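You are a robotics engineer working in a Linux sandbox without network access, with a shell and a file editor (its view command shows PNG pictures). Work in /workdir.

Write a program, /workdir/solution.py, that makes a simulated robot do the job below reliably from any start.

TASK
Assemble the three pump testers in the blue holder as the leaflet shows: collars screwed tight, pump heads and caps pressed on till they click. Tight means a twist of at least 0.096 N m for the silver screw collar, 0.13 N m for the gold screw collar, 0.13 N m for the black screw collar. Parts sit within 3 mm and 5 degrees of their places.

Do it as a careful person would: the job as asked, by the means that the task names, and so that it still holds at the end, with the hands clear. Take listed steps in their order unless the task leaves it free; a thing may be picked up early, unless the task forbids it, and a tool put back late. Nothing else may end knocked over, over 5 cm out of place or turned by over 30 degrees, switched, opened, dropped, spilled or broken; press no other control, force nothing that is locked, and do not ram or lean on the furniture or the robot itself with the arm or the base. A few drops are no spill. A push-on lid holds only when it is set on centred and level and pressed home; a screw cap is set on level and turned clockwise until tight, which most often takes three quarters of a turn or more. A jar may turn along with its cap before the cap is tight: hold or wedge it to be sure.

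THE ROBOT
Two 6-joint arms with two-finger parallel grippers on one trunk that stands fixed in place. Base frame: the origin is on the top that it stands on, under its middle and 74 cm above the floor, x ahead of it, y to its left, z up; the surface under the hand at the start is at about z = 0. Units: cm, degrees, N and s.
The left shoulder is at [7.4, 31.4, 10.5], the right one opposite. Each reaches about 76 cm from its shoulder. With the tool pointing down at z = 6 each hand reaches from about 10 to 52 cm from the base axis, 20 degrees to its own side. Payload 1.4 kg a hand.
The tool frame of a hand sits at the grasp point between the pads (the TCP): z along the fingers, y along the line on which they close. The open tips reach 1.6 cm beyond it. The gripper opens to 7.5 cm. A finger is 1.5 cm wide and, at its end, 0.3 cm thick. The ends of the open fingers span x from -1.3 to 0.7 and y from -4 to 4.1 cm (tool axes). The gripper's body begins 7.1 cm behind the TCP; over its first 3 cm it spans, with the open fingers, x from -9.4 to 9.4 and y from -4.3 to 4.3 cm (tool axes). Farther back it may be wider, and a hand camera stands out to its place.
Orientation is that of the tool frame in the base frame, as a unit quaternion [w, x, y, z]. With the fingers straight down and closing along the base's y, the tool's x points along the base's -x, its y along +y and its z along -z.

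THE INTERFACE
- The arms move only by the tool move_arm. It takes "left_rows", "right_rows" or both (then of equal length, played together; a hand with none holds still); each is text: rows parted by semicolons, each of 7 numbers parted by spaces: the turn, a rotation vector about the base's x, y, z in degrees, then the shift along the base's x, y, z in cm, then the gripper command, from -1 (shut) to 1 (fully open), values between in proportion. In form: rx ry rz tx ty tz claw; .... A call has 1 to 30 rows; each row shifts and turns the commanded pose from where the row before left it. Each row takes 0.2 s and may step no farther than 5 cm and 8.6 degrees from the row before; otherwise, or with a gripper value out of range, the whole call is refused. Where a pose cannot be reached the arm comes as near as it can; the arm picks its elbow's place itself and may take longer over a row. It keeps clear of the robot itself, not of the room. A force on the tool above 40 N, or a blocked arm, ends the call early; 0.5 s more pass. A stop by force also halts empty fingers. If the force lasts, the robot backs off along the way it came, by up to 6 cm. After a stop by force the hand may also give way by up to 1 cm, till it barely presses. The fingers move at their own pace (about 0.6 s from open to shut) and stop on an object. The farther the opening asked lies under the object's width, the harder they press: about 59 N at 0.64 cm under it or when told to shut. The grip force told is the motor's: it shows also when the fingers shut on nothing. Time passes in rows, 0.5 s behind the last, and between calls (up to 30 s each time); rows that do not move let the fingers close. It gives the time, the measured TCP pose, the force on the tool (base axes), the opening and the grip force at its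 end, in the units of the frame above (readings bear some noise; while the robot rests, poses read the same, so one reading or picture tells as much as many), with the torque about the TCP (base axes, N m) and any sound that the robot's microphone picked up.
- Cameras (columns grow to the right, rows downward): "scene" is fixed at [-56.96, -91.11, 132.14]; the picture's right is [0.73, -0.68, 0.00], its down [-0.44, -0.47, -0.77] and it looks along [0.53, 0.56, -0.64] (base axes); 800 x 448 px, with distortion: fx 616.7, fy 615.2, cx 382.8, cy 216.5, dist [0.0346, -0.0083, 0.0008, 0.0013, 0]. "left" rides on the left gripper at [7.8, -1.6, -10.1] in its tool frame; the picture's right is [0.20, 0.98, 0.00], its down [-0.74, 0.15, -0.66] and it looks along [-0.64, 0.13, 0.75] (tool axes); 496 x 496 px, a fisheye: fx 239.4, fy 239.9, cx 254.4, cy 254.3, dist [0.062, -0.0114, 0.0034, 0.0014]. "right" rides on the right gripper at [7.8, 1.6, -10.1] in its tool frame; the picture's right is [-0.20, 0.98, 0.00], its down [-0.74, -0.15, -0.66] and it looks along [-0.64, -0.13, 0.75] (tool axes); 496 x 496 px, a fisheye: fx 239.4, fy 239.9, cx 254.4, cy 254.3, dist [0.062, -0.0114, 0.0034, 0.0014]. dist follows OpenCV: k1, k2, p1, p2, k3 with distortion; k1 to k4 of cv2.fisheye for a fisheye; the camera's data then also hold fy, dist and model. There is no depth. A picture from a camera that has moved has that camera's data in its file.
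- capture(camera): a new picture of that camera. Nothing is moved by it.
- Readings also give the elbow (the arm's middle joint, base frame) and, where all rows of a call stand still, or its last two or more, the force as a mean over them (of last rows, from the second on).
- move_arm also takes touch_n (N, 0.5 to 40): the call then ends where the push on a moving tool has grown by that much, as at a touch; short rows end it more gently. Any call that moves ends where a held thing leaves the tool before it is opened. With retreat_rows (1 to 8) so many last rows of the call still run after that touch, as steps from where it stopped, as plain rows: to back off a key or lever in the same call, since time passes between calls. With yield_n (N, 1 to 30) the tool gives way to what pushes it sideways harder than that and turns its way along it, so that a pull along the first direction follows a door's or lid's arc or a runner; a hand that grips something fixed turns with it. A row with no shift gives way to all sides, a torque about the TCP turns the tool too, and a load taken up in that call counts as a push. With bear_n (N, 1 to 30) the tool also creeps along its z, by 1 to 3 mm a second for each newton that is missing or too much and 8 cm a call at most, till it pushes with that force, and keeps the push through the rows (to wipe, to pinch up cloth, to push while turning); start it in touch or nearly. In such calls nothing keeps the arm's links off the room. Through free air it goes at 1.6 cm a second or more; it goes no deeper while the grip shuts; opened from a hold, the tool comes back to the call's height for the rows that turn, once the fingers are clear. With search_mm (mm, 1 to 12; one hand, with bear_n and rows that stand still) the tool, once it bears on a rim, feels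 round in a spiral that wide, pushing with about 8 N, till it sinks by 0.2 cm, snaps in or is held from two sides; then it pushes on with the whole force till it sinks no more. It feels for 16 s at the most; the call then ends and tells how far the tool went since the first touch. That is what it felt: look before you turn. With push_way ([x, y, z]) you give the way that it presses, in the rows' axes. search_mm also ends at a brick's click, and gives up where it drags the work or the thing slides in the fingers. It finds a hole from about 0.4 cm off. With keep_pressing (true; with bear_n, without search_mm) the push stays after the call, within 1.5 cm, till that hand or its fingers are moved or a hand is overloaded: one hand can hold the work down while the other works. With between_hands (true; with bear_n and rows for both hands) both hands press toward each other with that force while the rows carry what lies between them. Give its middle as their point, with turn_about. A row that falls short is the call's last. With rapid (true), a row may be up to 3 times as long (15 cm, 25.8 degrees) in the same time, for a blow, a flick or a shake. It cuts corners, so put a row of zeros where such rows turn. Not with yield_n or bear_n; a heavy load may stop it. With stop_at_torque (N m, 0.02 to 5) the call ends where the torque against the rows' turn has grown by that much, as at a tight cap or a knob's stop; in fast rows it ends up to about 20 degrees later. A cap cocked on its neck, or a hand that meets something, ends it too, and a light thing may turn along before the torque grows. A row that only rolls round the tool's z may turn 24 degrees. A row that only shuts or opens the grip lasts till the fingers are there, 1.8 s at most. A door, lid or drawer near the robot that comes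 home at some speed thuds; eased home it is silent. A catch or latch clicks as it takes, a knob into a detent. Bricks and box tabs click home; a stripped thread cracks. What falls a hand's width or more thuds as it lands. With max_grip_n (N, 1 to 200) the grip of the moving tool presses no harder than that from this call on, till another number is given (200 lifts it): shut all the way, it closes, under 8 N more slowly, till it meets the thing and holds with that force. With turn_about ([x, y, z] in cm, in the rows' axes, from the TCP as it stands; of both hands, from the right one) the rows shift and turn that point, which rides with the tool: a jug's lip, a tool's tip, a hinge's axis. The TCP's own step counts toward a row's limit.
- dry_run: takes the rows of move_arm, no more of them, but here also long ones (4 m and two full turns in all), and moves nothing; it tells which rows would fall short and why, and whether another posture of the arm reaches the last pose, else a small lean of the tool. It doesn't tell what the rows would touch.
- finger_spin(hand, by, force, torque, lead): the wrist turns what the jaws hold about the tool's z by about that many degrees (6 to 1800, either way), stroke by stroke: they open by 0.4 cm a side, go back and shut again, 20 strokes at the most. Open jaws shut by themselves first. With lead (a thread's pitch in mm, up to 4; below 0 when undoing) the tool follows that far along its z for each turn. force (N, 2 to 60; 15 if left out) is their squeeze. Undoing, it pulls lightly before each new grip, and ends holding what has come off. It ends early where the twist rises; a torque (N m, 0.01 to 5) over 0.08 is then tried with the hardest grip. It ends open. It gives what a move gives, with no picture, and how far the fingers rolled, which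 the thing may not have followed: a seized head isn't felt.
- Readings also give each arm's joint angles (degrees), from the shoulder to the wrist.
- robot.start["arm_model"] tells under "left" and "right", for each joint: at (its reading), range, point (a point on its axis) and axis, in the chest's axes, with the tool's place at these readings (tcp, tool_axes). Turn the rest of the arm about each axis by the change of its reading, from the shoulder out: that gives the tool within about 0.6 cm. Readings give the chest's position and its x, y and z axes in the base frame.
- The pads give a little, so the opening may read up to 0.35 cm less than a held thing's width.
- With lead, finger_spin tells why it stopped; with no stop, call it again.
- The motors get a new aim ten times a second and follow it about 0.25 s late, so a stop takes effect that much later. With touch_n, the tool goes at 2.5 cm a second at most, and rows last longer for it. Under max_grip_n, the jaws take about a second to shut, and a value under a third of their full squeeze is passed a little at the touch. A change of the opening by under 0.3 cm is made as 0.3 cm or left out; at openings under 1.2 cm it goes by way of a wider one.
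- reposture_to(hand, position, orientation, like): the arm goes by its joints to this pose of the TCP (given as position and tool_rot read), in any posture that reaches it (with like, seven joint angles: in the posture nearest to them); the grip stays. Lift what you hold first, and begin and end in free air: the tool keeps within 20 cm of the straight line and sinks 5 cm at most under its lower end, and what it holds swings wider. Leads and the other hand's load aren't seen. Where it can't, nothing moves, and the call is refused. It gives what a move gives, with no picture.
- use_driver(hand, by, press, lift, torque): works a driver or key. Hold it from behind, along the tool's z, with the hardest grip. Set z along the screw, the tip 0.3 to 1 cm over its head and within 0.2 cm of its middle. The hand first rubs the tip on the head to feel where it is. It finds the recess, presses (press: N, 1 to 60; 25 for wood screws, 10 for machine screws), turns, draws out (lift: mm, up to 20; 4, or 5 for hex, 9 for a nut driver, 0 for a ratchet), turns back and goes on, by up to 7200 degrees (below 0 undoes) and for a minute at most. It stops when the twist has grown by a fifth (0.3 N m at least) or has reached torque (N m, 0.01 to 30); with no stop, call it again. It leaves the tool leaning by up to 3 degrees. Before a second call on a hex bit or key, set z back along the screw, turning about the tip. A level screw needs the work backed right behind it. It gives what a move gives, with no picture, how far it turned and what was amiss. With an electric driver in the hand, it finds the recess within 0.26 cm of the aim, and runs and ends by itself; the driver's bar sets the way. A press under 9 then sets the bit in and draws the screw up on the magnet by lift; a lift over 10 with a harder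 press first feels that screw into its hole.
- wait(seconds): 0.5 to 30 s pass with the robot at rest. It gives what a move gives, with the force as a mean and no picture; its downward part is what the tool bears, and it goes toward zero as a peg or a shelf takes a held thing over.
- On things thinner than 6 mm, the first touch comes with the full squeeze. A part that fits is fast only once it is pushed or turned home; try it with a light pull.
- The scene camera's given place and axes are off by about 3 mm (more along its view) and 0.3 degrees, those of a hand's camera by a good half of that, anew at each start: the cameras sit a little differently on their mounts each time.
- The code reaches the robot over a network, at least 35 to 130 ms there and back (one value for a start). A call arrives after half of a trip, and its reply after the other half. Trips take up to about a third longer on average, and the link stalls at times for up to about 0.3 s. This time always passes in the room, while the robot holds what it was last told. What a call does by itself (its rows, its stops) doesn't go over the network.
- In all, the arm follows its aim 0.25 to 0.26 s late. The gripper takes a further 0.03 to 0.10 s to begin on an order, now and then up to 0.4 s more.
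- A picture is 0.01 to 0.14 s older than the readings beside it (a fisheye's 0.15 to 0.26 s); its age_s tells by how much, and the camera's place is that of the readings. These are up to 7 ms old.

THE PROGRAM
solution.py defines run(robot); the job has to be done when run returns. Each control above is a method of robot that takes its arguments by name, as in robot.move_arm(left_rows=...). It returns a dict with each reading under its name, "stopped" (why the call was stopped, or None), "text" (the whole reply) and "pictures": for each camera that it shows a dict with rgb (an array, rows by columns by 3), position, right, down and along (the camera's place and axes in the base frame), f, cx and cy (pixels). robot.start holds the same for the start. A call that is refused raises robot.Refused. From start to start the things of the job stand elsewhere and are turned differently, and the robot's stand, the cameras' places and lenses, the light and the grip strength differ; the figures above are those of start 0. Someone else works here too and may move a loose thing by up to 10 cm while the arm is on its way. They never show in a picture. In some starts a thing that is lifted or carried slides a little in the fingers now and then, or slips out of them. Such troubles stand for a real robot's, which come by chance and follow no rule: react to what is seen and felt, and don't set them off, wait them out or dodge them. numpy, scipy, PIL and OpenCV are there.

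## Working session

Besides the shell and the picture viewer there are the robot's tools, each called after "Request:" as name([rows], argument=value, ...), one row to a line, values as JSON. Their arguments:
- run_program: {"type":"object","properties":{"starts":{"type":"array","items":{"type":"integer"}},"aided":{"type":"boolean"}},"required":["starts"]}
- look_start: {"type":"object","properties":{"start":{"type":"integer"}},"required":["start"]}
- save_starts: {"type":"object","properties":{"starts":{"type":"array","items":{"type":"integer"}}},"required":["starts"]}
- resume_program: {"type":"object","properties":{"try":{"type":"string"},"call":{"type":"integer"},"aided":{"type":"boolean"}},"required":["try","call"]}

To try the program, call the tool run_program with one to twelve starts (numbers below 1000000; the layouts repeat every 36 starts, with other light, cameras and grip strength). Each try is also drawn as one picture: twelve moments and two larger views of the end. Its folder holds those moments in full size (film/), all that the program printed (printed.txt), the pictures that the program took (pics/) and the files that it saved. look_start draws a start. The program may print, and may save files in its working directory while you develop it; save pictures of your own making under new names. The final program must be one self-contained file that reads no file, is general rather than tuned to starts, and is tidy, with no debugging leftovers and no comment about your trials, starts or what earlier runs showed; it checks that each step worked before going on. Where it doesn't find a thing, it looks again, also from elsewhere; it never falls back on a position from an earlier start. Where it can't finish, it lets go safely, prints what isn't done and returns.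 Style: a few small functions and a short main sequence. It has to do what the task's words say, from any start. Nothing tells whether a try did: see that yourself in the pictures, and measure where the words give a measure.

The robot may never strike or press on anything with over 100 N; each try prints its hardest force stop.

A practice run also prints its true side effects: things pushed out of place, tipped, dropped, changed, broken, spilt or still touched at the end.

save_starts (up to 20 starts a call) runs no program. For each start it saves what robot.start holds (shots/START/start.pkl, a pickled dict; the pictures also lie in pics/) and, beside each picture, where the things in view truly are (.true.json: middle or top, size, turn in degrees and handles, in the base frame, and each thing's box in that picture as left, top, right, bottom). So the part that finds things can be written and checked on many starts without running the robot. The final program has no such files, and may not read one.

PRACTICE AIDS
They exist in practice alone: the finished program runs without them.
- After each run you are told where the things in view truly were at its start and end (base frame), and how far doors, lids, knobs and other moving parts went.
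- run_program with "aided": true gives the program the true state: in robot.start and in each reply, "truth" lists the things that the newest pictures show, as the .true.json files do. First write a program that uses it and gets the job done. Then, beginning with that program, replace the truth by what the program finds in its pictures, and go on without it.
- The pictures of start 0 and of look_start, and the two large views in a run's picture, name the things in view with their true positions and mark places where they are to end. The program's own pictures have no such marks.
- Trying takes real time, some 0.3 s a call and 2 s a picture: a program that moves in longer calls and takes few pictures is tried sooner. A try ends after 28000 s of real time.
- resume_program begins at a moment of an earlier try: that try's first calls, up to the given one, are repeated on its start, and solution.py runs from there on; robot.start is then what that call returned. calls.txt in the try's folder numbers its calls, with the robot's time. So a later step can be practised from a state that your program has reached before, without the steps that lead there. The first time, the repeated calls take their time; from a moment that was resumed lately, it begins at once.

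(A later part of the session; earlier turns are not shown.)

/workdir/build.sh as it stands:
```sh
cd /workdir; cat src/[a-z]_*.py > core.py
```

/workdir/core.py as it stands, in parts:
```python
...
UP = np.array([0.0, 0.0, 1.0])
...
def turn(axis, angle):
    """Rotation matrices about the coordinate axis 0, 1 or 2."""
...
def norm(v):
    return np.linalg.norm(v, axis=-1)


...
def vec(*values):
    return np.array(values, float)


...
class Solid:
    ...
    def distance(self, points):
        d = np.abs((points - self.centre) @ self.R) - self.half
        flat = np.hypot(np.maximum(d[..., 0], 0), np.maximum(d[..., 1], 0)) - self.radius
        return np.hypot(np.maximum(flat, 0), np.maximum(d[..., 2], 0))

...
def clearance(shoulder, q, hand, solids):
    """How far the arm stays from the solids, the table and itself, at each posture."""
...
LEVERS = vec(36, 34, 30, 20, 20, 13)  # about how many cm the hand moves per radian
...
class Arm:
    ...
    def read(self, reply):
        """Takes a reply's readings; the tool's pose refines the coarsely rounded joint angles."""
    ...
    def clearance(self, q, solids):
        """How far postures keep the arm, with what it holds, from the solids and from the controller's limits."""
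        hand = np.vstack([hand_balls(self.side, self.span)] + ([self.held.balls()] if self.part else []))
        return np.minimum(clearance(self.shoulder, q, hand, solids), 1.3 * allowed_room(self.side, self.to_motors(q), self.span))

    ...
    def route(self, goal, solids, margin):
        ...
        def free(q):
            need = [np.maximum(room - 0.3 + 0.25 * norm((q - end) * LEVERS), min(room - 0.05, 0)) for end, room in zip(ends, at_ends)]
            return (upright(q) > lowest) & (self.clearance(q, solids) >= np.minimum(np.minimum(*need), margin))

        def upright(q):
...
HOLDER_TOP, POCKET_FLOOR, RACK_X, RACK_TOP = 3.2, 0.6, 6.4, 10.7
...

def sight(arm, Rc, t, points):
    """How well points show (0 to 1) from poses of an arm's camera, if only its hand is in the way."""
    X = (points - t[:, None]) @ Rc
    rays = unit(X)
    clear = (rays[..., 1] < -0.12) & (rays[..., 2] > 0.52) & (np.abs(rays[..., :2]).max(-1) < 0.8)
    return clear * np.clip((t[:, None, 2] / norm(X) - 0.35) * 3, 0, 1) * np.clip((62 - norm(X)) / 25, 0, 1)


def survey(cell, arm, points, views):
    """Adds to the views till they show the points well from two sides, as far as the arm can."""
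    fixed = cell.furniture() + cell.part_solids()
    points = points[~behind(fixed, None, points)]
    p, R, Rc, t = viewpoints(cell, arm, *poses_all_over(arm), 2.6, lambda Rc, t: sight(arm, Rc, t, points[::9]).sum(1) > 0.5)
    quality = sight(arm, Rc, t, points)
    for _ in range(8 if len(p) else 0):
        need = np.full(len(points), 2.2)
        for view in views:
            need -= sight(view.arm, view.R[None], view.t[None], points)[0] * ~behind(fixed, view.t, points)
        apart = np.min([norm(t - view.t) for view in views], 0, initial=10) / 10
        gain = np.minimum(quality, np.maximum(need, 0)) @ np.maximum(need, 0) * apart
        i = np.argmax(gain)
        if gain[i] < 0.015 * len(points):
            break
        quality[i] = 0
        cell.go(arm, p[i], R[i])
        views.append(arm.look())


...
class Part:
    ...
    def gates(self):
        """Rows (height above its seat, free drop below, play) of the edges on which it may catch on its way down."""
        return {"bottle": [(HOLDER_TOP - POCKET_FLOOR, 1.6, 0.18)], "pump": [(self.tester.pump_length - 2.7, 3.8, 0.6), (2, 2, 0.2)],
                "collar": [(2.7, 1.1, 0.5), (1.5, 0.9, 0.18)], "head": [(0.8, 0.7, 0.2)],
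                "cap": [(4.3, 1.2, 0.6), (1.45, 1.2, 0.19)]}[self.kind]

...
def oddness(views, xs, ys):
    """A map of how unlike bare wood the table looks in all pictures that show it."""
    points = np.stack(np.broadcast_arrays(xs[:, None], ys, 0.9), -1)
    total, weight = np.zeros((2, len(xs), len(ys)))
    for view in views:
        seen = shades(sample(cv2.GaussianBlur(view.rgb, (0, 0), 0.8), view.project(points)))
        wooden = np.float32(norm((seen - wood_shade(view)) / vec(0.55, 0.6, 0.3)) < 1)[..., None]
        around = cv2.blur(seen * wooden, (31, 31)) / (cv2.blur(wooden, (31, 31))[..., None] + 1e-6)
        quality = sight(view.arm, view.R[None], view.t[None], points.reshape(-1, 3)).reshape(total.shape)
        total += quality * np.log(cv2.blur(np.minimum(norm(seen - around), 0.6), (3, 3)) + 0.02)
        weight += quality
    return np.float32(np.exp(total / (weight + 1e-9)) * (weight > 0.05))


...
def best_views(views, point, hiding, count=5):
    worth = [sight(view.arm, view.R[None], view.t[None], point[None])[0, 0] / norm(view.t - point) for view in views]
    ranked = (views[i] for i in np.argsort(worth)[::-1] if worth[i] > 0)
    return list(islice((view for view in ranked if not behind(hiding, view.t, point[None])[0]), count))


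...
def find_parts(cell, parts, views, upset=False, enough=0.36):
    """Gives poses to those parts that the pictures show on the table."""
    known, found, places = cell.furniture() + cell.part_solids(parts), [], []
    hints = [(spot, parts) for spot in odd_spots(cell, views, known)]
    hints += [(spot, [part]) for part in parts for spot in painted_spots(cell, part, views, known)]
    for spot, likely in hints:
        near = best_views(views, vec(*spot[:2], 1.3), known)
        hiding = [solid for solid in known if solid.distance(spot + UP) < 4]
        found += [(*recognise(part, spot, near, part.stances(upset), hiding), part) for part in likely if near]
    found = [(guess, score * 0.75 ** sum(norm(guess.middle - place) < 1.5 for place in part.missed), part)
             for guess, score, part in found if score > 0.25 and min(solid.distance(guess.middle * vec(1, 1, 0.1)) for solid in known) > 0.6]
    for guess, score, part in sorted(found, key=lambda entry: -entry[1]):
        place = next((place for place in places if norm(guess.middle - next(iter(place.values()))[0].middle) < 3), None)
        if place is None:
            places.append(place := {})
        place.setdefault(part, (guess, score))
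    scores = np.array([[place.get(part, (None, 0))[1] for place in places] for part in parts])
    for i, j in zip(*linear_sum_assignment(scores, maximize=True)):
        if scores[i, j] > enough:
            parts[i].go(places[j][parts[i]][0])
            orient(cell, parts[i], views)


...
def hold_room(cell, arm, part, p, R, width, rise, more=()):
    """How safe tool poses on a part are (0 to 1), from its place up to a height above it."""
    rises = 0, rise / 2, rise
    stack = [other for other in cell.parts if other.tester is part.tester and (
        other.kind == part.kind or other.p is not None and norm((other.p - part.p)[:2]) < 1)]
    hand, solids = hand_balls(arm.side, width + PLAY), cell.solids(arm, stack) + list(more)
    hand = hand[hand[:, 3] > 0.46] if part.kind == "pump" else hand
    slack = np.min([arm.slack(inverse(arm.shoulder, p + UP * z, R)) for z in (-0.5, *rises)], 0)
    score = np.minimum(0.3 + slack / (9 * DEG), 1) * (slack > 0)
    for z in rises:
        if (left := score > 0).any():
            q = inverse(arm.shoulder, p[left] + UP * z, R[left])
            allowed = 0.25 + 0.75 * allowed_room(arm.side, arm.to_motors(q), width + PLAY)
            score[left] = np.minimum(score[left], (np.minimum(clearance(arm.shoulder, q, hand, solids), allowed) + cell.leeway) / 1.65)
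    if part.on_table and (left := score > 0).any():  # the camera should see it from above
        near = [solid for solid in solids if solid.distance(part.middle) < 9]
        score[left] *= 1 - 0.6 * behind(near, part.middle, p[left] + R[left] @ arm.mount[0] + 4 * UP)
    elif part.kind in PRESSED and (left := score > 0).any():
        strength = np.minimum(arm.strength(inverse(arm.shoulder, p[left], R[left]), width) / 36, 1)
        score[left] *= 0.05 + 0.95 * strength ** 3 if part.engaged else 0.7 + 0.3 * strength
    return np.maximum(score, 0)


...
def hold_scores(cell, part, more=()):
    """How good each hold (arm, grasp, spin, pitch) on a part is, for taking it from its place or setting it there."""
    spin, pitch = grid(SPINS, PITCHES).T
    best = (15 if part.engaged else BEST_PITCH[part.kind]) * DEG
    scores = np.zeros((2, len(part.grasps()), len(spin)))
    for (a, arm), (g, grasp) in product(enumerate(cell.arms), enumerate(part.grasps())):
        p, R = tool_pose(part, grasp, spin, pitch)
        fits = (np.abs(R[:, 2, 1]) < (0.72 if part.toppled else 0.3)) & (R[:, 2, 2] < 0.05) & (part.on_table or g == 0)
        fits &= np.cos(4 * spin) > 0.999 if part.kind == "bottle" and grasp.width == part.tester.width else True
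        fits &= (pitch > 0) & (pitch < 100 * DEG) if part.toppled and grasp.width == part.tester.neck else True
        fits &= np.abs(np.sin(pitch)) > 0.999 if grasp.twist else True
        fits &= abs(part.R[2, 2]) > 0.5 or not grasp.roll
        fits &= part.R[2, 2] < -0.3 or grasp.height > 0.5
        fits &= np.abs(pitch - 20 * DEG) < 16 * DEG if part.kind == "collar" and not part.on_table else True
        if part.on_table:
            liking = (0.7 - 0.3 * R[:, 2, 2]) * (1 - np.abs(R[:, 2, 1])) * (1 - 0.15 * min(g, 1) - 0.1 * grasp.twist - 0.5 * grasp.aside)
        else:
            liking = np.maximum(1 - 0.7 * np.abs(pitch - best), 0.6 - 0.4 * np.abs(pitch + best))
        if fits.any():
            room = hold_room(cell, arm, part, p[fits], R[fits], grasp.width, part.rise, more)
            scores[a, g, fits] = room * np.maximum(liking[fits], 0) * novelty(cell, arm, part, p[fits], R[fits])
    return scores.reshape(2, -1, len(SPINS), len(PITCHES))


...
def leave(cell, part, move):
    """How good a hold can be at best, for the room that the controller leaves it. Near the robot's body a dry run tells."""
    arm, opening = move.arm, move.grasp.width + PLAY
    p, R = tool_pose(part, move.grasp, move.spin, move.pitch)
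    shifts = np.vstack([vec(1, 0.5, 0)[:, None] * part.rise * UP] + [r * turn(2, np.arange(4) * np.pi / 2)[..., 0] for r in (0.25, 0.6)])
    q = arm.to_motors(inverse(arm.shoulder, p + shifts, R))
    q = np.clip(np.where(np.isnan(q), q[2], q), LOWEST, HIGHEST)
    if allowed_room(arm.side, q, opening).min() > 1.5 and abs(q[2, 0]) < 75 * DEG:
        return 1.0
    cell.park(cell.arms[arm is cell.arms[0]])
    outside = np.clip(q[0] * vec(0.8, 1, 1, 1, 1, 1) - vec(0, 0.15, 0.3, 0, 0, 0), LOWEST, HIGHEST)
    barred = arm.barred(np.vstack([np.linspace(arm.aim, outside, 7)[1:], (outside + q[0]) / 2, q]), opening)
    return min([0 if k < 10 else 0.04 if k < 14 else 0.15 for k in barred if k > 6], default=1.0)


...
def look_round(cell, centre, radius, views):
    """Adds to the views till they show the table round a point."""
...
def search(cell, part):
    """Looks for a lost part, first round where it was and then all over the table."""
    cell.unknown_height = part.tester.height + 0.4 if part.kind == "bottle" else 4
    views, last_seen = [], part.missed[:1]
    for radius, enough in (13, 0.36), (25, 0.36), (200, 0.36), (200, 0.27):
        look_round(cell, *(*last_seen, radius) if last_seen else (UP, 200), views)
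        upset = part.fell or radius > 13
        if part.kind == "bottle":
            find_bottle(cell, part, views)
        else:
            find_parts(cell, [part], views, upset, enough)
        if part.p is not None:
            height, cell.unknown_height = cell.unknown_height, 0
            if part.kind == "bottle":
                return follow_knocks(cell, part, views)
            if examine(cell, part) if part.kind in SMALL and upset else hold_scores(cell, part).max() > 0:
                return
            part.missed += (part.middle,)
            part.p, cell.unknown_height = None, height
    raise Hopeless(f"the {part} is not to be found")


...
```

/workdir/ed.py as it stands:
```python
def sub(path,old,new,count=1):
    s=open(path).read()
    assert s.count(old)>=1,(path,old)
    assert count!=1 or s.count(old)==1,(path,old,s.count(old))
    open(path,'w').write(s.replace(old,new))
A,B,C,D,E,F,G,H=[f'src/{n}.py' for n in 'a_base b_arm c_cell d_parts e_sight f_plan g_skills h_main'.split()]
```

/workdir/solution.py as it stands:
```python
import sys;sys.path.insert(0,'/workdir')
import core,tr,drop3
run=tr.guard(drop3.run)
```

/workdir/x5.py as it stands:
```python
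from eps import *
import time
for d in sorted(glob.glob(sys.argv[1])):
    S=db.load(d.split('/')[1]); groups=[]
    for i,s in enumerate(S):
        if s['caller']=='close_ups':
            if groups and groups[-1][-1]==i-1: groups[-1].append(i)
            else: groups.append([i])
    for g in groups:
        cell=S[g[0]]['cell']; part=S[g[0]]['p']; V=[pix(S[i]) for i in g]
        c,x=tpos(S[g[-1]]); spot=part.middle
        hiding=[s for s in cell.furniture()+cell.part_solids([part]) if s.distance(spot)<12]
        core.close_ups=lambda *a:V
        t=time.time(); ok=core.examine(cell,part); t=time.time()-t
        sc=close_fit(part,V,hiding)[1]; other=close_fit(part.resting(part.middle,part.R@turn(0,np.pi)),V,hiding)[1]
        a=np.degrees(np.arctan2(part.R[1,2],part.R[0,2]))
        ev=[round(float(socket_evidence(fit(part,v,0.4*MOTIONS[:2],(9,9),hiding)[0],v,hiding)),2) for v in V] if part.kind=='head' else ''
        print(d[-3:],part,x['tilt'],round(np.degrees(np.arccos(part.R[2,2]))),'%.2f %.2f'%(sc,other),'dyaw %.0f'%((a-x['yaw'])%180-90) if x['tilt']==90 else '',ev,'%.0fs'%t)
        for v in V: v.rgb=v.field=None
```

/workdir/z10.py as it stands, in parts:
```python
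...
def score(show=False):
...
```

```bash
cd /workdir && python - <<'E'
import ast,re
s=open('core.py').read(); t=ast.parse(s)
names=set()
for n in ast.walk(t):
    if isinstance(n,(ast.FunctionDef,ast.ClassDef)): names.add(n.name)
for n in t.body:
    if isinstance(n,ast.Assign):
        for x in ast.walk(n.targets[0]):
            if isinstance(x,ast.Name): names.add(x.id)
    if isinstance(n,(ast.Import,ast.ImportFrom)):
        for a in n.names: names.add(a.asname or a.name)
print('unused',[n for n in names if len(re.findall(r'\b'+n+r'\b',s))<2])
# unused args / locals
for f in ast.walk(t):
    if isinstance(f,ast.FunctionDef):
        loads={x.id for x in ast.walk(f) if isinstance(x,ast.Name) and isinstance(x.ctx,ast.Load)}
        stores={x.id for x in ast.walk(f) if isinstance(x,ast.Name) and isinstance(x.ctx,ast.Store)}|{a.arg for a in f.args.args}
        u=stores-loads-{'_','self'}
        if u: print(f.name,u)
import builtins
alln={x.id for x in ast.walk(t) if isinstance(x,ast.Name) and isinstance(x.ctx,ast.Store)}|names|{a.arg for x in ast.walk(t) if isinstance(x,ast.arguments) for a in x.args+([x.vararg] if x.vararg else [])+([x.kwarg] if x.kwarg else [])}|{x.name for x in ast.walk(t) if isinstance(x,ast.ExceptHandler)}
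print('undefined',{x.id for x in ast.walk(t) if isinstance(x,ast.Name)}-alln-set(dir(builtins)))
L=s.split('\n'); print(len(L),'lines; >130:',sum(len(l)>130 for l in L),'max',max(map(len,L)))
print([ (f.name,f.end_lineno-f.lineno) for f in ast.walk(t) if isinstance(f,ast.FunctionDef) and f.end_lineno-f.lineno>28])
for i,l in enumerate(L):
    if len(l)>132: print(i+1,len(l),l.strip()[:70])
E
grep -nE "open\(|truth|pickle|import os|trial|start [0-9]" core.py
```

```text
unused ['__str__']
sight {'arm'}
undefined set()
2342 lines; >130: 9 max 141
[('route', 36)]
617 134 need = [np.maximum(room - 0.3 + 0.25 * norm((q - end) * LEVERS), min(r
1220 133 return {"bottle": [(HOLDER_TOP - POCKET_FLOOR, 1.6, 0.18)], "pump": [(
1460 141 for guess, score, part in found if score > 0.25 and min(solid.distance
1620 135 score[left] = np.minimum(score[left], (np.minimum(clearance(arm.should
1654 137 liking = (0.7 - 0.3 * R[:, 2, 2]) * (1 - np.abs(R[:, 2, 1])) * (1 - 0.
1677 137 shifts = np.vstack([vec(1, 0.5, 0)[:, None] * part.rise * UP] + [r * t
```

```bash
cd /workdir && PYTHONPATH=/workdir python - <<'E'
from ed import *
import re
sub(C,'''def sight(arm, Rc, t, points):
    """How well points show (0 to 1) from poses of an arm's camera, if only its hand is in the way."""''','''def sight(Rc, t, points):
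    """How well points show (0 to 1) from poses of a hand's camera, if only the hand is in the way."""''')
sub(C,'''def survey(cell, arm, points, views):''','''def sight_in(view, points):
    return sight(view.R[None], view.t[None], points)[0]


def survey(cell, arm, points, views):''')
for f in C,E:
    s=open(f).read()
    s=s.replace('sight(view.arm, view.R[None], view.t[None], points)[0]','sight_in(view, points)')
    s=s.replace('sight(view.arm, view.R[None], view.t[None], points.reshape(-1, 3))','sight_in(view, points.reshape(-1, 3))')
    s=s.replace('sight(view.arm, view.R[None], view.t[None], point[None])[0, 0]','sight_in(view, point[None])[0]')
    s=s.replace('sight(arm, Rc, t,','sight(Rc, t,')
    open(f,'w').write(s)
sub(B,'''            need = [np.maximum(room - 0.3 + 0.25 * norm((q - end) * LEVERS), min(room - 0.05, 0)) for end, room in zip(ends, at_ends)]
''','''            need = [np.maximum(room - 0.3 + 0.25 * norm((q - end) * LEVERS), min(room - 0.05, 0))
                    for end, room in zip(ends, at_ends)]
''')
sub(D,'''        return {"bottle": [(HOLDER_TOP - POCKET_FLOOR, 1.6, 0.18)], "pump": [(self.tester.pump_length - 2.7, 3.8, 0.6), (2, 2, 0.2)],
''','''        return {"bottle": [(HOLDER_TOP - POCKET_FLOOR, 1.6, 0.18)],
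                "pump": [(self.tester.pump_length - 2.7, 3.8, 0.6), (2, 2, 0.2)],
''')
sub(E,'''             for guess, score, part in found if score > 0.25 and min(solid.distance(guess.middle * vec(1, 1, 0.1)) for solid in known) > 0.6]
''','''             for guess, score, part in found
             if score > 0.25 and min(solid.distance(guess.middle * vec(1, 1, 0.1)) for solid in known) > 0.6]
''')
sub(F,'''            score[left] = np.minimum(score[left], (np.minimum(clearance(arm.shoulder, q, hand, solids), allowed) + cell.leeway) / 1.65)
''','''            room = np.minimum(clearance(arm.shoulder, q, hand, solids), allowed)
            score[left] = np.minimum(score[left], (room + cell.leeway) / 1.65)
''')
sub(F,'''            liking = (0.7 - 0.3 * R[:, 2, 2]) * (1 - np.abs(R[:, 2, 1])) * (1 - 0.15 * min(g, 1) - 0.1 * grasp.twist - 0.5 * grasp.aside)
''','''            plain = 1 - 0.15 * min(g, 1) - 0.1 * grasp.twist - 0.5 * grasp.aside
            liking = (0.7 - 0.3 * R[:, 2, 2]) * (1 - np.abs(R[:, 2, 1])) * plain
''')
sub(F,'''    shifts = np.vstack([vec(1, 0.5, 0)[:, None] * part.rise * UP] + [r * turn(2, np.arange(4) * np.pi / 2)[..., 0] for r in (0.25, 0.6)])
''','''    around = turn(2, np.arange(4) * np.pi / 2)[..., 0]
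    shifts = np.vstack([vec(1, 0.5, 0)[:, None] * part.rise * UP, 0.25 * around, 0.6 * around])
''')
sub(H,'''    views, last_seen = [], part.missed[:1]
    for radius, enough in (13, 0.36), (25, 0.36), (200, 0.36), (200, 0.27):
        look_round(cell, *(*last_seen, radius) if last_seen else (UP, 200), views)
''','''    views, (centre, doubt) = [], (part.missed[0], 0) if part.missed else (UP, 200)
    for radius, enough in (13, 0.36), (25, 0.36), (200, 0.36), (200, 0.27):
        look_round(cell, centre, radius + doubt, views)
''')
E
sh build.sh; grep -n "sight(" core.py; python -c "import core"; sed -i 's/sight(view.arm,/sight(/' /dev/null; python x5.py 'runs/054_start189' | tail -3; cp core.py solution.py; cp core.py final_v4.py
```

```text
978:def sight(Rc, t, points):
987:    return sight(view.R[None], view.t[None], points)[0]
994:    p, R, Rc, t = viewpoints(cell, arm, *poses_all_over(arm), 2.6, lambda Rc, t: sight(Rc, t, points[::9]).sum(1) > 0.5)
995:    quality = sight(Rc, t, points)
1014:        p, R, _, t = viewpoints(cell, arm, *poses_near(spot), 2.2, lambda Rc, t: sight(Rc, t, spot[None])[:, 0] > 0.6)
189 foundation head 90 90 0.58 0.50 dyaw 0 [0.0, 0.08, 0.1, 0.24] 1s
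189 foundation head 0 0 0.71 0.46  [0.0, 0.08, 0.07, 0.09] 1s
189 cleanser head 0 0 0.55 0.38  [0.07, 0.12, 0.06, 0.07] 2s
sed: couldn't edit /dev/null: not a regular file
```

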